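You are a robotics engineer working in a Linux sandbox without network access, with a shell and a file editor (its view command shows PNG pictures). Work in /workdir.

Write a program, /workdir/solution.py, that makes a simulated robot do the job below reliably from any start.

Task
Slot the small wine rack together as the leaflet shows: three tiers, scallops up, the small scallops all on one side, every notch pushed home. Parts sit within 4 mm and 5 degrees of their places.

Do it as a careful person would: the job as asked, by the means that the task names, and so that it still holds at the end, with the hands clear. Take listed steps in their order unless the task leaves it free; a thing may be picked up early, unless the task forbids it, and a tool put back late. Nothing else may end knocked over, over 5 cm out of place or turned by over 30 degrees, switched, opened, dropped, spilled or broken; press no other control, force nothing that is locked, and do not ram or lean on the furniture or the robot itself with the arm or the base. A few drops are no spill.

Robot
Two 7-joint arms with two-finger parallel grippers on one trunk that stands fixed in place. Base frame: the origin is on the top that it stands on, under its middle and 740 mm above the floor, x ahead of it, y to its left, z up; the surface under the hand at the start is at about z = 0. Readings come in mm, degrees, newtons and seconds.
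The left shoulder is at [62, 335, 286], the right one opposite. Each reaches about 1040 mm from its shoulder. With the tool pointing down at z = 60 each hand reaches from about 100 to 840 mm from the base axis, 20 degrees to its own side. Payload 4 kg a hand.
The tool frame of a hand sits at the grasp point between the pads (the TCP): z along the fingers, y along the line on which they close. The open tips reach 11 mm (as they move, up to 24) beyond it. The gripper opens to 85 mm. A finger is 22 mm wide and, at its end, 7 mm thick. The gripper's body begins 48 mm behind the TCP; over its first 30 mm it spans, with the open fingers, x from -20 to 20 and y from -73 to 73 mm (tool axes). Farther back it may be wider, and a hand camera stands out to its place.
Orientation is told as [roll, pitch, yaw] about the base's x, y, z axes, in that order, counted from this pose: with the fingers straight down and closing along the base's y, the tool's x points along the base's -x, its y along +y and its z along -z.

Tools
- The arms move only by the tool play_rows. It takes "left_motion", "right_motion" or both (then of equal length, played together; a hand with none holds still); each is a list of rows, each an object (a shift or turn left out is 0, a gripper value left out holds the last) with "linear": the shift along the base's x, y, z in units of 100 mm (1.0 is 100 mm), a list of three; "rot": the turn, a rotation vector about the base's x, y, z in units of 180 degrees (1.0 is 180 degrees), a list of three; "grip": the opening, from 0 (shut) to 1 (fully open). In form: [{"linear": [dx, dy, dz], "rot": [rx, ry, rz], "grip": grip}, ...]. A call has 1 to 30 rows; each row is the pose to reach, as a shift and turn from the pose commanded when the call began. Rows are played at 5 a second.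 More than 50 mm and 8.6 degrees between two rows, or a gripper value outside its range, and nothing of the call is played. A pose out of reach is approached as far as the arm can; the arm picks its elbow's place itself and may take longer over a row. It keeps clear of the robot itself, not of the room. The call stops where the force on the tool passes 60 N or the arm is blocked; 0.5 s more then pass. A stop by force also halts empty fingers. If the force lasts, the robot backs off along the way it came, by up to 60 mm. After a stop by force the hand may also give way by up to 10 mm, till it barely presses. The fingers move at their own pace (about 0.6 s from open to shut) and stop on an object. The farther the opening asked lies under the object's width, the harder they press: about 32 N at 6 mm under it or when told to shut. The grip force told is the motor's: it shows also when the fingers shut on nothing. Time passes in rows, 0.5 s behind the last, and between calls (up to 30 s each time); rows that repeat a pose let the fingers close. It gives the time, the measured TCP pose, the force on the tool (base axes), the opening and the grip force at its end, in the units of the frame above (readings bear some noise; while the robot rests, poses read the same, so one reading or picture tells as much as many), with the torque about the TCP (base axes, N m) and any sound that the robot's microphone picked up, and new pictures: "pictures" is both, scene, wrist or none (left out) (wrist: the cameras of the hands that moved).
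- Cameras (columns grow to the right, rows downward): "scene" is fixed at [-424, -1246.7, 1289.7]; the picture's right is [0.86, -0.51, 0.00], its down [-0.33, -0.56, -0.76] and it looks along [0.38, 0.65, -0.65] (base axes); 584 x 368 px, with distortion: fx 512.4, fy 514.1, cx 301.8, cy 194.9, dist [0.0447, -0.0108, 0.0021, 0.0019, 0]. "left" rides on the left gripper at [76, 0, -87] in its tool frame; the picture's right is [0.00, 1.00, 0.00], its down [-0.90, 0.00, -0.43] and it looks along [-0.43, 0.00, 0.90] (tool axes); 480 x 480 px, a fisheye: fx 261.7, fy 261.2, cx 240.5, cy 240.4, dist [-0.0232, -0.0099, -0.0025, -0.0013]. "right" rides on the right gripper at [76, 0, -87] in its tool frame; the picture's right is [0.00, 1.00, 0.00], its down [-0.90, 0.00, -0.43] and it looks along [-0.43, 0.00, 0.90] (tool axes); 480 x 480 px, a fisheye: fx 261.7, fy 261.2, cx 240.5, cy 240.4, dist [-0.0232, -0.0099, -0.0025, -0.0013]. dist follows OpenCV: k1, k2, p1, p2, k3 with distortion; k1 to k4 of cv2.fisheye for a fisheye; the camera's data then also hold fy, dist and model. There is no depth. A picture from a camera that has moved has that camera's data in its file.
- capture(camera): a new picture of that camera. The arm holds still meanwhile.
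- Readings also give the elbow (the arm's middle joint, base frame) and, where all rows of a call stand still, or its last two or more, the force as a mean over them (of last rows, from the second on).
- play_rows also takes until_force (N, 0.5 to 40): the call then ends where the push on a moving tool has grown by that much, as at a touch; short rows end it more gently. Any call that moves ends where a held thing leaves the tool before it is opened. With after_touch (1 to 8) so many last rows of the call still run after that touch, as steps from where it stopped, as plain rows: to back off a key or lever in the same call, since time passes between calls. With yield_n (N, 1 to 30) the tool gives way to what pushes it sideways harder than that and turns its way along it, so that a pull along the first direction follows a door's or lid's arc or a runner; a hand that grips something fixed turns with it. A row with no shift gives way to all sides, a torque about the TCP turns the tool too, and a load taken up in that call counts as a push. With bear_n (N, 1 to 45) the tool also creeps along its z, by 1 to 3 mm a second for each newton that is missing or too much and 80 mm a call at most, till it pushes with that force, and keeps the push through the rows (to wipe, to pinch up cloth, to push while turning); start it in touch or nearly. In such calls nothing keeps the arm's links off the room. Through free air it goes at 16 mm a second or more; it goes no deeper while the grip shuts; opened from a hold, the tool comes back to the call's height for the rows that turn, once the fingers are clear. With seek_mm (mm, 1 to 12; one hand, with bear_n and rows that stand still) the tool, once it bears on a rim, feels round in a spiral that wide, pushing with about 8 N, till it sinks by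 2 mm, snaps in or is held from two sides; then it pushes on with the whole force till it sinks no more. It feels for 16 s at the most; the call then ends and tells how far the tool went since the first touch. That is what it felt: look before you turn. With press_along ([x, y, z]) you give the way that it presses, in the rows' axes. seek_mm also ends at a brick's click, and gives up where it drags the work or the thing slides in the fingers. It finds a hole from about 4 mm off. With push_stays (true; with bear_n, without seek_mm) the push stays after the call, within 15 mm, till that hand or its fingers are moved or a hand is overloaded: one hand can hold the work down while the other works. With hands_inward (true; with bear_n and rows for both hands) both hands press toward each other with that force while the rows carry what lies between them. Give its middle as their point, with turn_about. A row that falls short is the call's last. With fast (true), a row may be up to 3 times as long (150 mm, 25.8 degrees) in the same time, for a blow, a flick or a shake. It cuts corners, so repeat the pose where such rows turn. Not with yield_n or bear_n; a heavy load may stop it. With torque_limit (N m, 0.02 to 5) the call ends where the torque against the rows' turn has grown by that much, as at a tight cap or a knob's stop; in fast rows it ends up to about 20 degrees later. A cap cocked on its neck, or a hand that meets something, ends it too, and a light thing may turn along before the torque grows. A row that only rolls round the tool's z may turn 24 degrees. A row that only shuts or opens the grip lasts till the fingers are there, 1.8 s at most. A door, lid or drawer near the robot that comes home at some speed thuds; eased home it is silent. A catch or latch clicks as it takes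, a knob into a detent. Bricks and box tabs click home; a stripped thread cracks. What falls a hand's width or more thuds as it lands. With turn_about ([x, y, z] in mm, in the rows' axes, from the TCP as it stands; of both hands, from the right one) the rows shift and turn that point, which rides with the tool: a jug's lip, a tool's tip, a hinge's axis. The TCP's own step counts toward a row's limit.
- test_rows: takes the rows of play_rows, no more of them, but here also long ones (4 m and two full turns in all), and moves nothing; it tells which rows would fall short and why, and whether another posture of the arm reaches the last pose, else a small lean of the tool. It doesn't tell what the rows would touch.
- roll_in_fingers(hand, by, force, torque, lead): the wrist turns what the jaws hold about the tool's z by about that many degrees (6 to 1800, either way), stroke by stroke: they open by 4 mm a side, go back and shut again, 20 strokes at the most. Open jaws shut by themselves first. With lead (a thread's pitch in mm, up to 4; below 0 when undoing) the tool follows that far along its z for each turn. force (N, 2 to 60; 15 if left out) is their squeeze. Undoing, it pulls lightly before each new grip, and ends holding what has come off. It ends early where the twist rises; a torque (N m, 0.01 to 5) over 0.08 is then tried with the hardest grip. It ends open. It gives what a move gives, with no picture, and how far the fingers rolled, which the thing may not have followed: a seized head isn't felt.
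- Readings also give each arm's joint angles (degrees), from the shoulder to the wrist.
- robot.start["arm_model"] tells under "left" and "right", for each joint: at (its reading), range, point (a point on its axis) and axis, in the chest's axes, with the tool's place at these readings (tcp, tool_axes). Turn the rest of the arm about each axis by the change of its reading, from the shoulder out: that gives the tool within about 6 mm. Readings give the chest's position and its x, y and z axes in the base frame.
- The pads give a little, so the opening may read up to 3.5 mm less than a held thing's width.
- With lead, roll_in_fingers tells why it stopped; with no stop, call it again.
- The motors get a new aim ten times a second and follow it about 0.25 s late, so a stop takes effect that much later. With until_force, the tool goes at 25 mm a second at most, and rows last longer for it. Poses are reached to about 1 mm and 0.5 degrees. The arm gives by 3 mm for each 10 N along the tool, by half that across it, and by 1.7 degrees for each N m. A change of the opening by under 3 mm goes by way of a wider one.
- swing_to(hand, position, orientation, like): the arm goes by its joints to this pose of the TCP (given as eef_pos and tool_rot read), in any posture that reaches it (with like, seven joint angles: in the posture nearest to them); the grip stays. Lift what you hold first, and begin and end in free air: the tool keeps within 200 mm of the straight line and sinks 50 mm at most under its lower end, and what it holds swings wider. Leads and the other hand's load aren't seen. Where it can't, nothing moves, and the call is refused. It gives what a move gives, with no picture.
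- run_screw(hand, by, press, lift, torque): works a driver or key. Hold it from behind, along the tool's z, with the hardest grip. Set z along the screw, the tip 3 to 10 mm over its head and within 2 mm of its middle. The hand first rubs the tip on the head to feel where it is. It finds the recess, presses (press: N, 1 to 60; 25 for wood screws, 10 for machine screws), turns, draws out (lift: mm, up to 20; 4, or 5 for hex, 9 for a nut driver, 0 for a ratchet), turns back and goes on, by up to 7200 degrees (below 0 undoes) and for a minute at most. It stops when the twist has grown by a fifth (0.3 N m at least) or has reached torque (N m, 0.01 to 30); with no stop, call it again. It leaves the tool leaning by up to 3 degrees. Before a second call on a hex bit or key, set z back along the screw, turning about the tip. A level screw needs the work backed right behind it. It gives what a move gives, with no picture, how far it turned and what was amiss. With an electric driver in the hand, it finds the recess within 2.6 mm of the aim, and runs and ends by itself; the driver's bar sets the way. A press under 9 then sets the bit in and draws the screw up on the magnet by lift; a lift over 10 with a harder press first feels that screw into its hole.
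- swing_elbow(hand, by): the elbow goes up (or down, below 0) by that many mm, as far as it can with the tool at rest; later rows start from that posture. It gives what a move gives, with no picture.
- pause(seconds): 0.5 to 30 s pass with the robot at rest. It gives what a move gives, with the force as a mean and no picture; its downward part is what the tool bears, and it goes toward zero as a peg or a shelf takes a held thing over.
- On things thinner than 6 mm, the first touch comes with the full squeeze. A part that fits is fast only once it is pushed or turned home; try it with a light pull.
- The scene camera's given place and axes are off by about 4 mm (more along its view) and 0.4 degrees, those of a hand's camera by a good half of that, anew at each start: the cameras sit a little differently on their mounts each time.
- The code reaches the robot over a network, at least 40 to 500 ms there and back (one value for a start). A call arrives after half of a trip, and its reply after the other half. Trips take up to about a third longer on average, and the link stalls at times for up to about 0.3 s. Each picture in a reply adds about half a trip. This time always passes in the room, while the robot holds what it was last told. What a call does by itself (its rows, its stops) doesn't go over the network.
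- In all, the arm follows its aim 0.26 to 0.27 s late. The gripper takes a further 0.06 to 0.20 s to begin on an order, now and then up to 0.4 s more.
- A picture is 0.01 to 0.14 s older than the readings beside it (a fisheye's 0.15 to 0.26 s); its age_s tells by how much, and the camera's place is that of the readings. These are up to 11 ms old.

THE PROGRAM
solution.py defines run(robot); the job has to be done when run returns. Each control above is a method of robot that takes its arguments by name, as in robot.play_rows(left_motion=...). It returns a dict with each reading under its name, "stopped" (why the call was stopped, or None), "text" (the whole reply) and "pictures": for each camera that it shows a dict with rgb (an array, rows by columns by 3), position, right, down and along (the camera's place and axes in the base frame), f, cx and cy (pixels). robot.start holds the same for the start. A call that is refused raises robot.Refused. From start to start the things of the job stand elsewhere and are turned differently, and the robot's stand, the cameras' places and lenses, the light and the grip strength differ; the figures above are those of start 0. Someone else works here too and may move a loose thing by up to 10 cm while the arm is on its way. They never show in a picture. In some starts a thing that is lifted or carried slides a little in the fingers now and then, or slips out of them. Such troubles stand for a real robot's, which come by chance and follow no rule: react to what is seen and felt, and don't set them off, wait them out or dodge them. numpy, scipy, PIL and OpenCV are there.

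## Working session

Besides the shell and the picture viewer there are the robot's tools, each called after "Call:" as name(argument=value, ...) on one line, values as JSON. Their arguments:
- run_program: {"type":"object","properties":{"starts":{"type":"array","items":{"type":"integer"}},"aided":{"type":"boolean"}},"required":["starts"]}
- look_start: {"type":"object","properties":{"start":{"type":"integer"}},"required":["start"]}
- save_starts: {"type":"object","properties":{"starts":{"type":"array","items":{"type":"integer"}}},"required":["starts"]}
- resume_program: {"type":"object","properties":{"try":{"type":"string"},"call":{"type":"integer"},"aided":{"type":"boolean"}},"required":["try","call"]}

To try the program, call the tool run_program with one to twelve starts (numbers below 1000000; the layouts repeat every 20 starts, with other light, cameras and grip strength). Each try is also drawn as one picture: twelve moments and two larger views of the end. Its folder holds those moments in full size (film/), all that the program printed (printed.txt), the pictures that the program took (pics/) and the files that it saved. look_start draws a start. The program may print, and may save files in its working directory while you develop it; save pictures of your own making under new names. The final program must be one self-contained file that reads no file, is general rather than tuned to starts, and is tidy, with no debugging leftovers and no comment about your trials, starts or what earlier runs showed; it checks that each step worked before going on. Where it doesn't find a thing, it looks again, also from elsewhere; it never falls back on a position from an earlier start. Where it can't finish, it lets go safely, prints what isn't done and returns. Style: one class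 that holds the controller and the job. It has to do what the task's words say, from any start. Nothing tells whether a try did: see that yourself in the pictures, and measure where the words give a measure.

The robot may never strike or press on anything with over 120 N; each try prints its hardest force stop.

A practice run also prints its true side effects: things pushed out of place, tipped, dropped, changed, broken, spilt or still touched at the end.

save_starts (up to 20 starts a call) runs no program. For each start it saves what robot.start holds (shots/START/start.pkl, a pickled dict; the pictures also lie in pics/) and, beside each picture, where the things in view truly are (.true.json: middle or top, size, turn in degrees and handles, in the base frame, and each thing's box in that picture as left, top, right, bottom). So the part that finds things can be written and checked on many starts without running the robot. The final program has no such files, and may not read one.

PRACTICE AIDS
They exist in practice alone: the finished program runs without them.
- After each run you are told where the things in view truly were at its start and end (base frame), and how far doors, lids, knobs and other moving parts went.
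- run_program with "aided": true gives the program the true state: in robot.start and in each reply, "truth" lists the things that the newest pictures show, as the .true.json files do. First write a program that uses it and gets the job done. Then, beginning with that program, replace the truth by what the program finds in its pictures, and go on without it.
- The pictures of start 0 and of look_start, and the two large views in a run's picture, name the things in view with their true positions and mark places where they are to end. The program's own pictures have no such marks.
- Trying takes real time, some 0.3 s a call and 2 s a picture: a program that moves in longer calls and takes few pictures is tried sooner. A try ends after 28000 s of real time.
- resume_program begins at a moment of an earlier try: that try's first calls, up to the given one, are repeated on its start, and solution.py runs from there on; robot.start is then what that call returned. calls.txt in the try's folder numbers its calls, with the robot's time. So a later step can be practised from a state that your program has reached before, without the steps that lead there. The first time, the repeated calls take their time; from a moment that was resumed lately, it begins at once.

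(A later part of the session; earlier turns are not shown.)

View /workdir/view/a.png

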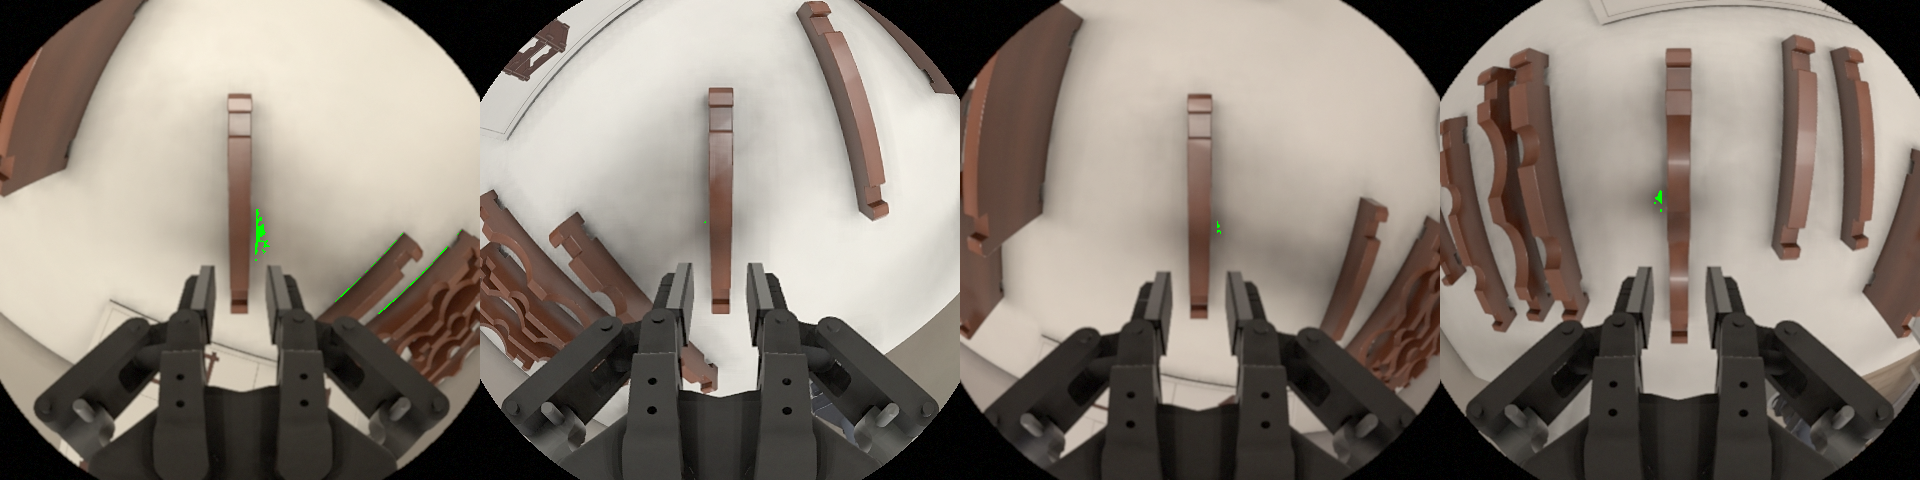

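```bash
cd /workdir/dev && ls -la . src && cat src/00_head.py src/05_init.py src/10_motion.py src/15_room.py
```

```text
.:
total 128
drwxr-xr-x 3 agent agent 4096 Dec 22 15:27 .
drwxr-xr-x 8 agent agent 4096 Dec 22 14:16 ..
-rw-r--r-- 1 agent agent 3294 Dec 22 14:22 base.py
-rw-r--r-- 1 agent agent  192 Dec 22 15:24 both.sh
-rw-r--r-- 1 agent agent  460 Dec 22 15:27 build.py
-rw-r--r-- 1 agent agent 1427 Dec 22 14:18 cam.py
-rw-r--r-- 1 agent agent  899 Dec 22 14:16 e1.py
-rw-r--r-- 1 agent agent 2424 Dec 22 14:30 e2.py
-rw-r--r-- 1 agent agent 5696 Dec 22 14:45 e3.py
-rw-r--r-- 1 agent agent 1358 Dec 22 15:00 e4.py
-rw-r--r-- 1 agent agent 2093 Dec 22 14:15 layouts.py
-rw-r--r-- 1 agent agent  204 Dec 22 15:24 mont.py
-rw-r--r-- 1 agent agent 2054 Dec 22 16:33 off.py
-rw-r--r-- 1 agent agent  847 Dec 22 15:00 rec.py
drwxr-xr-x 2 agent agent 4096 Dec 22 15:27 src
-rw-r--r-- 1 agent agent 1604 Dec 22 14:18 t1.py
-rw-r--r-- 1 agent agent  711 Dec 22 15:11 t10.py
-rw-r--r-- 1 agent agent  596 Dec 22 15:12 t11.py
-rw-r--r-- 1 agent agent  768 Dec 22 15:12 t12.py
-rw-r--r-- 1 agent agent  958 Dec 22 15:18 t13.py
-rw-r--r-- 1 agent agent 2639 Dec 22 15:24 t14.py
-rw-r--r-- 1 agent agent 1016 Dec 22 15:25 t15.py
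-rw-r--r-- 1 agent agent  538 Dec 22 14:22 t2.py
-rw-r--r-- 1 agent agent  871 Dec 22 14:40 t3.py
-rw-r--r-- 1 agent agent  859 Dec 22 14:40 t4.py
-rw-r--r-- 1 agent agent 1058 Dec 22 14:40 t5.py
-rw-r--r-- 1 agent agent 1130 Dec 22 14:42 t6.py
-rw-r--r-- 1 agent agent 3552 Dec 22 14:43 t7.py
-rw-r--r-- 1 agent agent  357 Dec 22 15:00 t8.py
-rw-r--r-- 1 agent agent 1218 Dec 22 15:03 t9.py
-rw-r--r-- 1 agent agent  862 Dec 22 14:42 vt.py

src:
total 96
drwxr-xr-x 2 agent agent  4096 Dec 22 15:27 .
drwxr-xr-x 3 agent agent  4096 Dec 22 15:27 ..
-rw-r--r-- 1 agent agent  4739 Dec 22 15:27 00_head.py
-rw-r--r-- 1 agent agent   684 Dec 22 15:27 05_init.py
-rw-r--r-- 1 agent agent  5301 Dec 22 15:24 10_motion.py
-rw-r--r-- 1 agent agent  9113 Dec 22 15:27 15_room.py
-rw-r--r-- 1 agent agent 14534 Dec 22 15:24 20_vision.py
-rw-r--r-- 1 agent agent  2124 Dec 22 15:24 30_survey.py
-rw-r--r-- 1 agent agent  8042 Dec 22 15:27 35_find.py
-rw-r--r-- 1 agent agent 12433 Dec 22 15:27 40_plan.py
-rw-r--r-- 1 agent agent 10584 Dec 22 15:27 50_job.py
"""Slot the small wine rack together with two arms, guided by the hand cameras and by touch."""
from types import SimpleNamespace as Record

import cv2
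import numpy as np
from scipy.spatial.transform import Rotation

HANDS = ("left", "right")

# Boards, in mm.  A board's own frame: x along it, y across it, z up from the middle of its lower edge.
THICK = 18.0
NOTCH_WIDTH, NOTCH_DEPTH, NOTCH_INSET, LEAD_IN, CORNER = 19.4, 11.0, 24.0, 0.7, 5.0
SCALLOP_AT = 48.0
BOARDS = {  # length, height, notched below, scallop (half width, depth)
    "foot": (205.0, 33.6, False, None),
    "side": (205.0, 101.6, True, None),
    "neck": (272.0, 43.6, True, (16.7, 14.0)),
    "bottle": (272.0, 43.6, True, (35.8, 20.0)),
}
STOCK = ["side"] * 4 + ["neck"] * 3 + ["bottle"] * 3 + ["foot"] * 2
TIERS = [("foot", "foot"), ("neck", "bottle"), ("side", "side"), ("neck", "bottle"), ("side", "side"), ("neck", "bottle")]
LEVELS = [0.0, 11.6, 33.6, 113.3, 135.2, 214.9]
OVERLAP = 2 * NOTCH_DEPTH

# How far a fit may take a board from its expected pose: shifts (mm) and turns (degrees) in its own frame.
STANDING_GIVE = np.array([9.0, 9.0, 0.01, 0.001, 0.001, 5.0])
RACK_GIVE = np.array([2.0, 2.0, 0.01, 0.3, 0.001, 1.0])
SEATED_GIVE = np.array([3.0, 3.0, 3.0, 0.3, 1.5, 1.5])
FIRM_GIVE = np.array([1.0, 0.6, 0.01, 0.001, 0.001, 0.2])
HELD_GIVE = np.array([4.0, 0.6, 4.0, 0.2, 4.0, 0.3])

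# The table, and the leaflet that leans on it.  Drawings: from and to across the sheet, from and to up its slope.
TABLE_WIDTH, TABLE_BACK, TABLE_FRONT, GRID = 1200.0, -70.0, 700.0, 3.0
SHEET_WIDTH, SHEET_HEIGHT, SHEET_LEAN, SHEET_DEPTH = 420.0, 297.0, 27.0, 193.0
DRAWINGS = [(70, 133, 25, 88), (-145, -55, 18, 28), (-145, -55, 73, 83), (-65, -55, 18, 83), (-145, -135, 18, 83),
            (120, 182, 110, 160), (22, 72, 110, 160), (-76, -28, 110, 160)]

# Hands.
SHOULDERS = {"left": np.array([60.0, 330.0, 286.0]), "right": np.array([60.0, -330.0, 286.0])}
UPPER_ARM, FOREARM, WRIST_TO_TCP, FULL_OPENING = 421.0, 314.5, 309.5, 85.0
TOOL_DOWN = np.diag([-1.0, 1.0, -1.0])
LENS_AT = np.array([75.85, 0.0, -87.0])
LENS_AXES = np.array([[0.0, -0.9026, -0.4305], [1.0, 0.0, 0.0], [0.0, -0.4305, 0.9026]])
SURVEY_HEIGHT, SURVEY_STEP, TRAVEL_HEIGHT = 300.0, 118.0, 140.0
APPROACH_OPENING, TOUCH, PUSH, GIVE_PER_NEWTON = 27.0, 6.0, 12.0, 0.3
SWEEPS = [  # stations: x, step along the table, z, yaw
    [(280, 1, 300, -90)] + [(255, step, 300, -180) for step in range(5)] + [(255, 3.5, 180, -180)],
    [(380, step, 340, -180) for step in (3.5, 2.5, 1.5, 0.5)] + [(300, step, 340, -90) for step in (1.5, 3)]]
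NUDGES = [(0, 0, 0), (0, 0, 0), (0, 1, 0), (0, -1, 0), (1, 0, 0), (-1, 0, 0), (0, 0, 0.5), (0, 0, -0.5)]
TALL = 2000.0
DETOURS = [(bulge, timing) for bulge in ((0, 0), (40, 0), (0, -60), (40, -60), (90, 0), (90, -120), (-40, 0))
           for timing in (0.0, 0.5, -0.5)]
HAND_SECTIONS = [  # in the tool frame: z from and to, x from and to, half width from and to
    (24, 18, -11, 11, 21, 26), (18, -11, -11, 11, 26, 27), (-11, -20, -17, 17, 28, 47), (-20, -70, -23, 23, 47, 69),
    (-70, -80, -23, 23, 69, 69), (-72, -135, -58, 46, 46, 46), (-76, -135, 46, 100, 17, 17),
    (-135, -170, -50, 80, 49, 49), (-170, -260, -50, 50, 50, 50), (-260, -360, -62, 62, 62, 62)]


def frame(axes=np.eye(3), origin=(0.0, 0.0, 0.0)):
    pose = np.eye(4)
    pose[:3, :3], pose[:3, 3] = axes, origin
    return pose


def turn(axis, degrees):
    return Rotation.from_euler(axis, degrees, degrees=True).as_matrix()


def upright(x, y, yaw, z=0.0):
    return frame(turn("z", yaw), (x, y, z))


def tool_pose(x, y, z, yaw, tilt=0.0):
    """The tool pointing down, then tilted about the line on which its fingers close."""
    return frame(turn("z", yaw) @ TOOL_DOWN @ turn("y", -tilt), (x, y, z))


def twist(values):
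    """The pose for a shift (mm) and a rotation vector (degrees)."""
    return frame(Rotation.from_rotvec(values[3:], degrees=True).as_matrix(), values[:3])


def untwist(pose):
    return np.r_[pose[:3, 3], Rotation.from_matrix(pose[:3, :3]).as_rotvec(degrees=True)]


def inverse(pose):
    return frame(pose[:3, :3].T, -pose[:3, :3].T @ pose[:3, 3])


def apply(pose, points):
    return np.asarray(points, float) @ pose[:3, :3].T + pose[:3, 3]


def yaw_of(pose):
    return np.degrees(np.arctan2(pose[1, 0], pose[0, 0]))


def wrap(angle, period=360.0):
    return (angle + period / 2) % period - period / 2


def raised(pose, by):
    return frame(pose[:3, :3], pose[:3, 3] + (0, 0, by))


def both_ways(pose):
    """A board's pose, and the same with its ends exchanged."""
    return pose, pose @ frame(turn("z", 180))


def corners(xs, ys, zs):
    return np.stack(np.meshgrid(xs, ys, zs, indexing="ij"), axis=-1).reshape(-1, 3).astype(float)


    """The controller for both arms, and the job."""

    def __init__(self, robot):
        self.robot, self.state = robot, dict(robot.start, pictures=dict(robot.start["pictures"]))
        self.shapes = {kind: self.make_shape(kind) for kind in BOARDS}
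        self.holds = {kind: self.make_holds(kind) for kind in BOARDS}
        self.hand_points, self.slots = self.make_hand(), self.make_slots()
        self.aim = {hand: self.tool(hand) for hand in HANDS}
        self.mount = {hand: np.eye(4) for hand in HANDS}
        self.fringe = {hand: -0.4 for hand in HANDS}
        self.parts, self.leaflet, self.site, self.table_left = [], None, None, TALL
        self.in_doubt = False

    # ------------------------------------------------------------------ readings and plain moves

    def tool(self, hand):
        return frame(turn("xyz", self.state[hand + "_tool_rot"]) @ TOOL_DOWN, self.state[hand + "_eef_pos"])

    def opening(self, hand):
        return float(self.state[hand + "_grip_width"])

    def play(self, paths, opening=None, rest=0, pictures=False, **options):
        """Play a list of tool poses for each hand named, then rest; tell why it stopped, if it did."""
        count = max(len(path) for path in paths.values()) + rest
        paths = {hand: list(path) + [path[-1]] * (count - len(path)) for hand, path in paths.items()}
        done, stopped = 0, None
        while done < count and not stopped:
            size = min(30, count - done)
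            for path in paths.values():
                turns = [np.linalg.norm(untwist(inverse(a) @ b)[3:])
                         for a, b in zip(path[done:done + size], path[done + 1:done + size])]
                size = min(size, 1 + int((np.cumsum(turns) < 150).sum()))
            for hand, path in paths.items():
                options[hand + "_motion"] = [self.row(hand, pose, opening) for pose in path[done:done + size]]
                self.aim[hand] = path[done + size - 1]
            done += size
            if pictures and done == count:
                options["pictures"] = "wrist"
            self.state = self.robot.play_rows(**options)
            stopped = self.state["stopped"]
            if stopped and "until_force" not in options: print('  STOP', self.state['time'], stopped)  #DBG
        for hand in paths:
            self.track_aim(hand, touching="bear_n" in options or bool(stopped and "until_force" in options))
        return stopped

    def row(self, hand, pose, opening):
        spin = Rotation.from_matrix(pose[:3, :3] @ self.aim[hand][:3, :3].T).as_rotvec(degrees=True)
        row = {"linear": ((pose - self.aim[hand])[:3, 3] / 100).tolist(), "rot": (spin / 180).tolist()}
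        if opening is not None:
            row["grip"] = float(opening / FULL_OPENING)
        return row

    def track_aim(self, hand, touching):
        """Rows count from the commanded pose, which no reading tells: keep an estimate of it."""
        if touching:
            depth = GIVE_PER_NEWTON * max(self.state[hand + "_ft_force"][2], 0)
            self.aim[hand] = raised(self.aim[hand], (self.tool(hand) - self.aim[hand])[2, 3] - depth)
        error = untwist(inverse(self.aim[hand]) @ self.tool(hand))
        if touching:
            error[2] = 0
        astray = np.linalg.norm(error[:3]) > 4 or np.linalg.norm(error[3:]) > 2
        if astray: print('  ASTRAY', self.state['time'], hand, error, self.state[hand + '_joint angles'])  #DBG
        self.aim[hand] = self.aim[hand] @ twist(error * (1.0 if astray else 0.0 if touching else 0.25))

    @staticmethod
    def paced(poses, step=46.0, degrees=8.0):
        """Rows along a list of nearby poses, starting and ending gently."""
        moves = np.array([untwist(inverse(a) @ b) for a, b in zip(poses, poses[1:])])
        cost = np.maximum(np.linalg.norm(moves[:, :3], axis=1) / step, np.linalg.norm(moves[:, 3:], axis=1) / degrees)
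        marks = np.r_[0, np.cumsum(cost + 1e-9)]
        speeds = [1.0]
        while sum(speeds) < marks[-1] or (len(speeds) == 1 and marks[-1] > 0.3):
            count = len(speeds) + 1
            speeds = [min(1.0, 0.5 * (i + 1), 0.2 + 0.4 * (count - 1 - i)) for i in range(count)]
        rows = []
        for mark in np.cumsum(speeds) / sum(speeds) * marks[-1]:
            i = min(np.searchsorted(marks, mark) - 1, len(moves) - 1)
            rows.append(poses[i] @ twist(moves[i] * (mark - marks[i]) / (marks[i + 1] - marks[i])))
        return rows

    def move(self, hand, goal, step=30.0, **options):
        """A short straight move."""
        return self.play({hand: self.paced([self.aim[hand], goal], step)}, **options)

    def travel(self, goals, floor=0.0, **options):
        """Take the hands to their goals over whatever is in the way; tell whether they got there."""
        paths = {}
        for hand, goal in goals.items():
            across = self.route(hand, goal, floor)
            paths[hand] = (self.paced([self.aim[hand], across[0]], 36.0) + self.paced(across)
                           + self.paced([across[-1], goal], 36.0))
        stopped = self.play(paths, rest=1, **options)
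        return not stopped and all(np.linalg.norm((self.tool(hand) - goal)[:3, 3]) < 8 for hand, goal in goals.items())

    def settle(self, hand, goal):
        """The joints move in small steps: try for the step nearest to the goal."""
        for _ in range(4):
            self.move(hand, goal, 8.0, rest=1)
            error = np.abs(untwist(inverse(goal) @ self.tool(hand)))
            if error[0] < 0.6 and error[1] + 2 * error[5] < 0.9:
                break

    def set_fingers(self, hand, opening):
        self.play({hand: [self.aim[hand]]}, opening=opening, rest=1)

    def look(self, hand):
        """The picture that came with the last move, or else a new one."""
        pictures = self.state.get("pictures") or {}
        picture = pictures.pop(hand, None) or self.robot.capture(camera=hand)["pictures"][hand]
        return self.make_view(hand, picture)

    # ------------------------------------------------------------------ reach

    @staticmethod
    def wrist_from_shoulder(hand, pose):
        return pose[:3, 3] - WRIST_TO_TCP * pose[:3, 2] - SHOULDERS[hand]

    def winding(self, hand, pose):
        """The wrist's bearing from the shoulder, and how far its last joint is wound (it can go from 0 to 360)."""
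        offset = self.wrist_from_shoulder(hand, pose)
        bearing = np.degrees(np.arctan2(offset[1], offset[0]))
        return bearing, (bearing - np.degrees(np.arctan2(-pose[0, 1], pose[1, 1]))) % 360

    def strain(self, hand, pose):
        """A cost that grows near the limits of the arm, taken with its elbow up; infinite beyond them."""
        wrist = self.wrist_from_shoulder(hand, pose)
        distance, radius = np.linalg.norm(wrist), np.hypot(*wrist[:2])
        if not 250 < distance < 715 or radius < 150 or wrist[0] < 20:
            return np.inf
        outward = np.r_[wrist[:2] / radius, 0]
        slope = np.arctan2(wrist[2], radius) - np.arccos(
            (FOREARM ** 2 + distance ** 2 - UPPER_ARM ** 2) / (2 * FOREARM * distance))
        hinge = np.cross(np.cos(slope) * outward + (0, 0, np.sin(slope)), pose[:3, 2])
        wound = np.degrees(np.arctan2(hinge @ pose[:3, 0], hinge @ pose[:3, 1])) % 360
        slack = 180 - max(abs(wound - 180), abs(self.winding(hand, pose)[1] - 180))
        if np.cross(outward, hinge)[2] < 0.12 or slack < 32:
            return np.inf
        return max(275 - distance, distance - 670, 0) / 20 + max(55 - slack, 0) / 15

    # ------------------------------------------------------------------ clearance

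    @staticmethod
    def make_hand():
        """Points on the outside of the fingers, the gripper, its camera and the wrist, in the tool frame."""
        rings = []
        for z_from, z_to, back, front, narrow, wide in HAND_SECTIONS:
            spacing = 12 if z_from > -130 else 24
            for z, half in np.linspace((z_from, narrow), (z_to, wide), 2 + (z_from - z_to) // spacing):
                xs, ys = np.linspace(back, front, 2 + (front - back) // 13), np.linspace(-half, half, 2 + int(half / 7))
                rings += [corners(xs, (-half, half), (z,)), corners((back, front), ys, (z,))]
        return np.vstack(rings)

    @staticmethod
    def column(pose, low, high, radius=0.0):
        """An obstacle that stands on the table and holds this box: middle, direction, half sizes, rounding, top."""
        level = upright(0, 0, yaw_of(pose))
        points = apply(inverse(level) @ pose, corners(*zip(low, high)))
        low, high = points.min(axis=0), points.max(axis=0)
        return np.r_[apply(level, (low + high) / 2)[:2], level[:2, 0], (high - low)[:2] / 2, radius, high[2]]

    def part_column(self, kind, pose):
        return self.column(pose, self.shapes[kind].low, self.shapes[kind].high)

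    def fixtures(self):
        """The walls beside and beyond the table, the robot's own posts and the leaflet, as columns."""
        origin = np.eye(4)
        columns = [self.column(origin, (-900, self.table_left + 25, 0), (1900, 2000, TALL)),
                   self.column(origin, (0, 0, 0), (0, 0, TALL), 45), self.column(origin, (0, -20, 0), (73, 20, 122), 5)]
        columns += [self.column(frame(origin=at), (0, 0, 0), (0, 0, TALL), 52) for at in SHOULDERS.values()]
        if self.leaflet is not None:
            columns.append(self.column(origin, (self.table_front() + 20, -2000, 0), (1900, 2000, TALL)))
            lean, half = np.radians(SHEET_LEAN), SHEET_WIDTH / 2
            for slope in np.arange(0, SHEET_HEIGHT, 33):
                columns.append(self.column(self.leaflet, (slope * np.sin(lean), -half, 0),
                                           (SHEET_DEPTH, half, (slope + 33) * np.cos(lean)), 6))
        return columns

    def table_front(self):
        """The table reaches at least as far as the leaflet that stands on it."""
        return self.leaflet[0, 3] + SHEET_DEPTH

    def rest_pose(self, hand):
        return tool_pose(330, min(self.table_left - 150, 540) if hand == "left" else -500, 330, -180)

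    def resting_hand(self, hand):
        """The column that the other hand fills while this one works."""
        return self.column(self.rest_pose(HANDS[hand == "left"]), (-10, 0, 0), (40, 0, -TALL), 75)

    @staticmethod
    def gaps(points, columns):
        """From each column (first axis) to each point: the level distance, and the height over its top."""
        x, y, cos, sin, half_length, half_width, radius, top = np.reshape(columns, (-1, 8)).T[..., None]
        along = np.abs((points[:, 0] - x) * cos + (points[:, 1] - y) * sin) - half_length
        across = np.abs((points[:, 1] - y) * cos - (points[:, 0] - x) * sin) - half_width
        level = np.hypot(np.maximum(along, 0), np.maximum(across, 0)) + np.minimum(np.maximum(along, across), 0)
        return level - radius, points[:, 2] - top

    def clearance(self, points, columns):
        """The least distance from the points to each column."""
        columns, middle = np.array(columns), points.mean(axis=0)
        result = self.gaps(middle[None], columns)[0][:, 0] - np.linalg.norm((points - middle)[:, :2], axis=1).max()
        near = result < 40
        result[near] = np.maximum(*self.gaps(points, columns[near])).min(axis=1)
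        return result

    # ------------------------------------------------------------------ routes

    def crossing(self, hand, goal, bulge, timing):
        """Tool poses from here to the goal, with the wrist wound the way it can go.

        The line bulges by so many mm along x and y; timing shifts the turn toward its start or its end."""
        start = self.aim[hand]
        (bearing, winding), (end_bearing, end_winding) = self.winding(hand, start), self.winding(hand, goal)
        wound = 180 + self.state[hand + "_joint angles"][6] * (1 if hand == "left" else -1)
        yaws = np.array([bearing - wound - wrap(winding - wound), end_bearing - end_winding])
        leans = [turn("z", -yaw) @ pose[:3, :3] for yaw, pose in zip(yaws, (start, goal))]
        lean = Rotation.from_matrix(leans[0].T @ leans[1]).as_rotvec()
        span = np.linalg.norm((goal - start)[:2, 3]) + 2 * np.linalg.norm(bulge)
        poses = []
        for share in np.linspace(0, 1, 3 + int(max(span / 20, abs(yaws[1] - yaws[0]) / 6))):
            turned = np.clip((share - max(timing, 0)) / (1 - abs(timing)), 0, 1)
            axes = turn("z", yaws @ (1 - turned, turned)) @ leans[0] @ Rotation.from_rotvec(lean * turned).as_matrix()
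            place = (start + share * (goal - start))[:3, 3] + np.r_[bulge, 0] * np.sin(np.pi * share)
            poses.append(frame(axes, place))
        return poses

    def route(self, hand, goal, floor):
        """The lowest crossing to the goal that keeps the hand and its load clear of everything."""
        body = np.vstack([self.hand_points] + [apply(part.pose, self.shapes[part.kind].hull)
                                               for part in self.parts if part.held == hand])
        columns = np.array(self.fixtures() + [self.part_column(p.kind, p.pose) for p in self.parts if not p.held])
        tall = columns[:, -1] >= TALL
        margins = np.minimum(*(self.clearance(apply(end, body), columns[tall]) for end in (self.aim[hand], goal)))
        best = None
        for bulge, timing in DETOURS:
            poses = self.crossing(hand, goal, bulge, timing)
            needed = []
            for pose in poses:
                level, over = self.gaps(apply(pose, body), columns[~tall])
                needed.append(max(floor, pose[2, 3] + 22 - min(over[level < 18].min(initial=TALL), apply(pose, body)[:, 2].min())))
            needed = np.array(needed)
            needed[[0, -1]] = np.maximum(needed[[0, -1]], (self.aim[hand][2, 3], goal[2, 3]))
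            needed = np.minimum(np.maximum.accumulate(needed), np.maximum.accumulate(needed[::-1])[::-1])
            apart = np.abs(np.subtract.outer(*[np.arange(len(poses))] * 2))
            heights = (needed - 18 * np.maximum(apart - 1, 0)).max(axis=1)
            fault = 0.0
            for index, (pose, height) in enumerate(zip(poses, heights)):
                pose[2, 3] = height
                wrist = self.wrist_from_shoulder(hand, pose)
                radius, least = np.hypot(*wrist[:2]), np.sqrt(max(255.0 ** 2 - wrist[2] ** 2, 150.0 ** 2))
                if radius < least and 0 < index < len(poses) - 1:
                    pose[:2, 3] += wrist[:2] * (least / radius - 1)
                shortfall = np.minimum(margins, 25) - 2 - self.clearance(apply(pose, body), columns[tall])
                fault = max(fault, shortfall.max(), np.linalg.norm(wrist) - 725,
                            abs(self.winding(hand, pose)[1] - 180) - 165 if 0.2 < index / len(poses) and timing else 0)
            if best is None or fault < best[0]:
                best = fault, poses
            if fault <= 0:
                break
        self.route_fault = best[0], bulge, timing  #DBG
        if best[0] > 0: print('  ROUTE fault', self.route_fault)  #DBG
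        return best[1]
```

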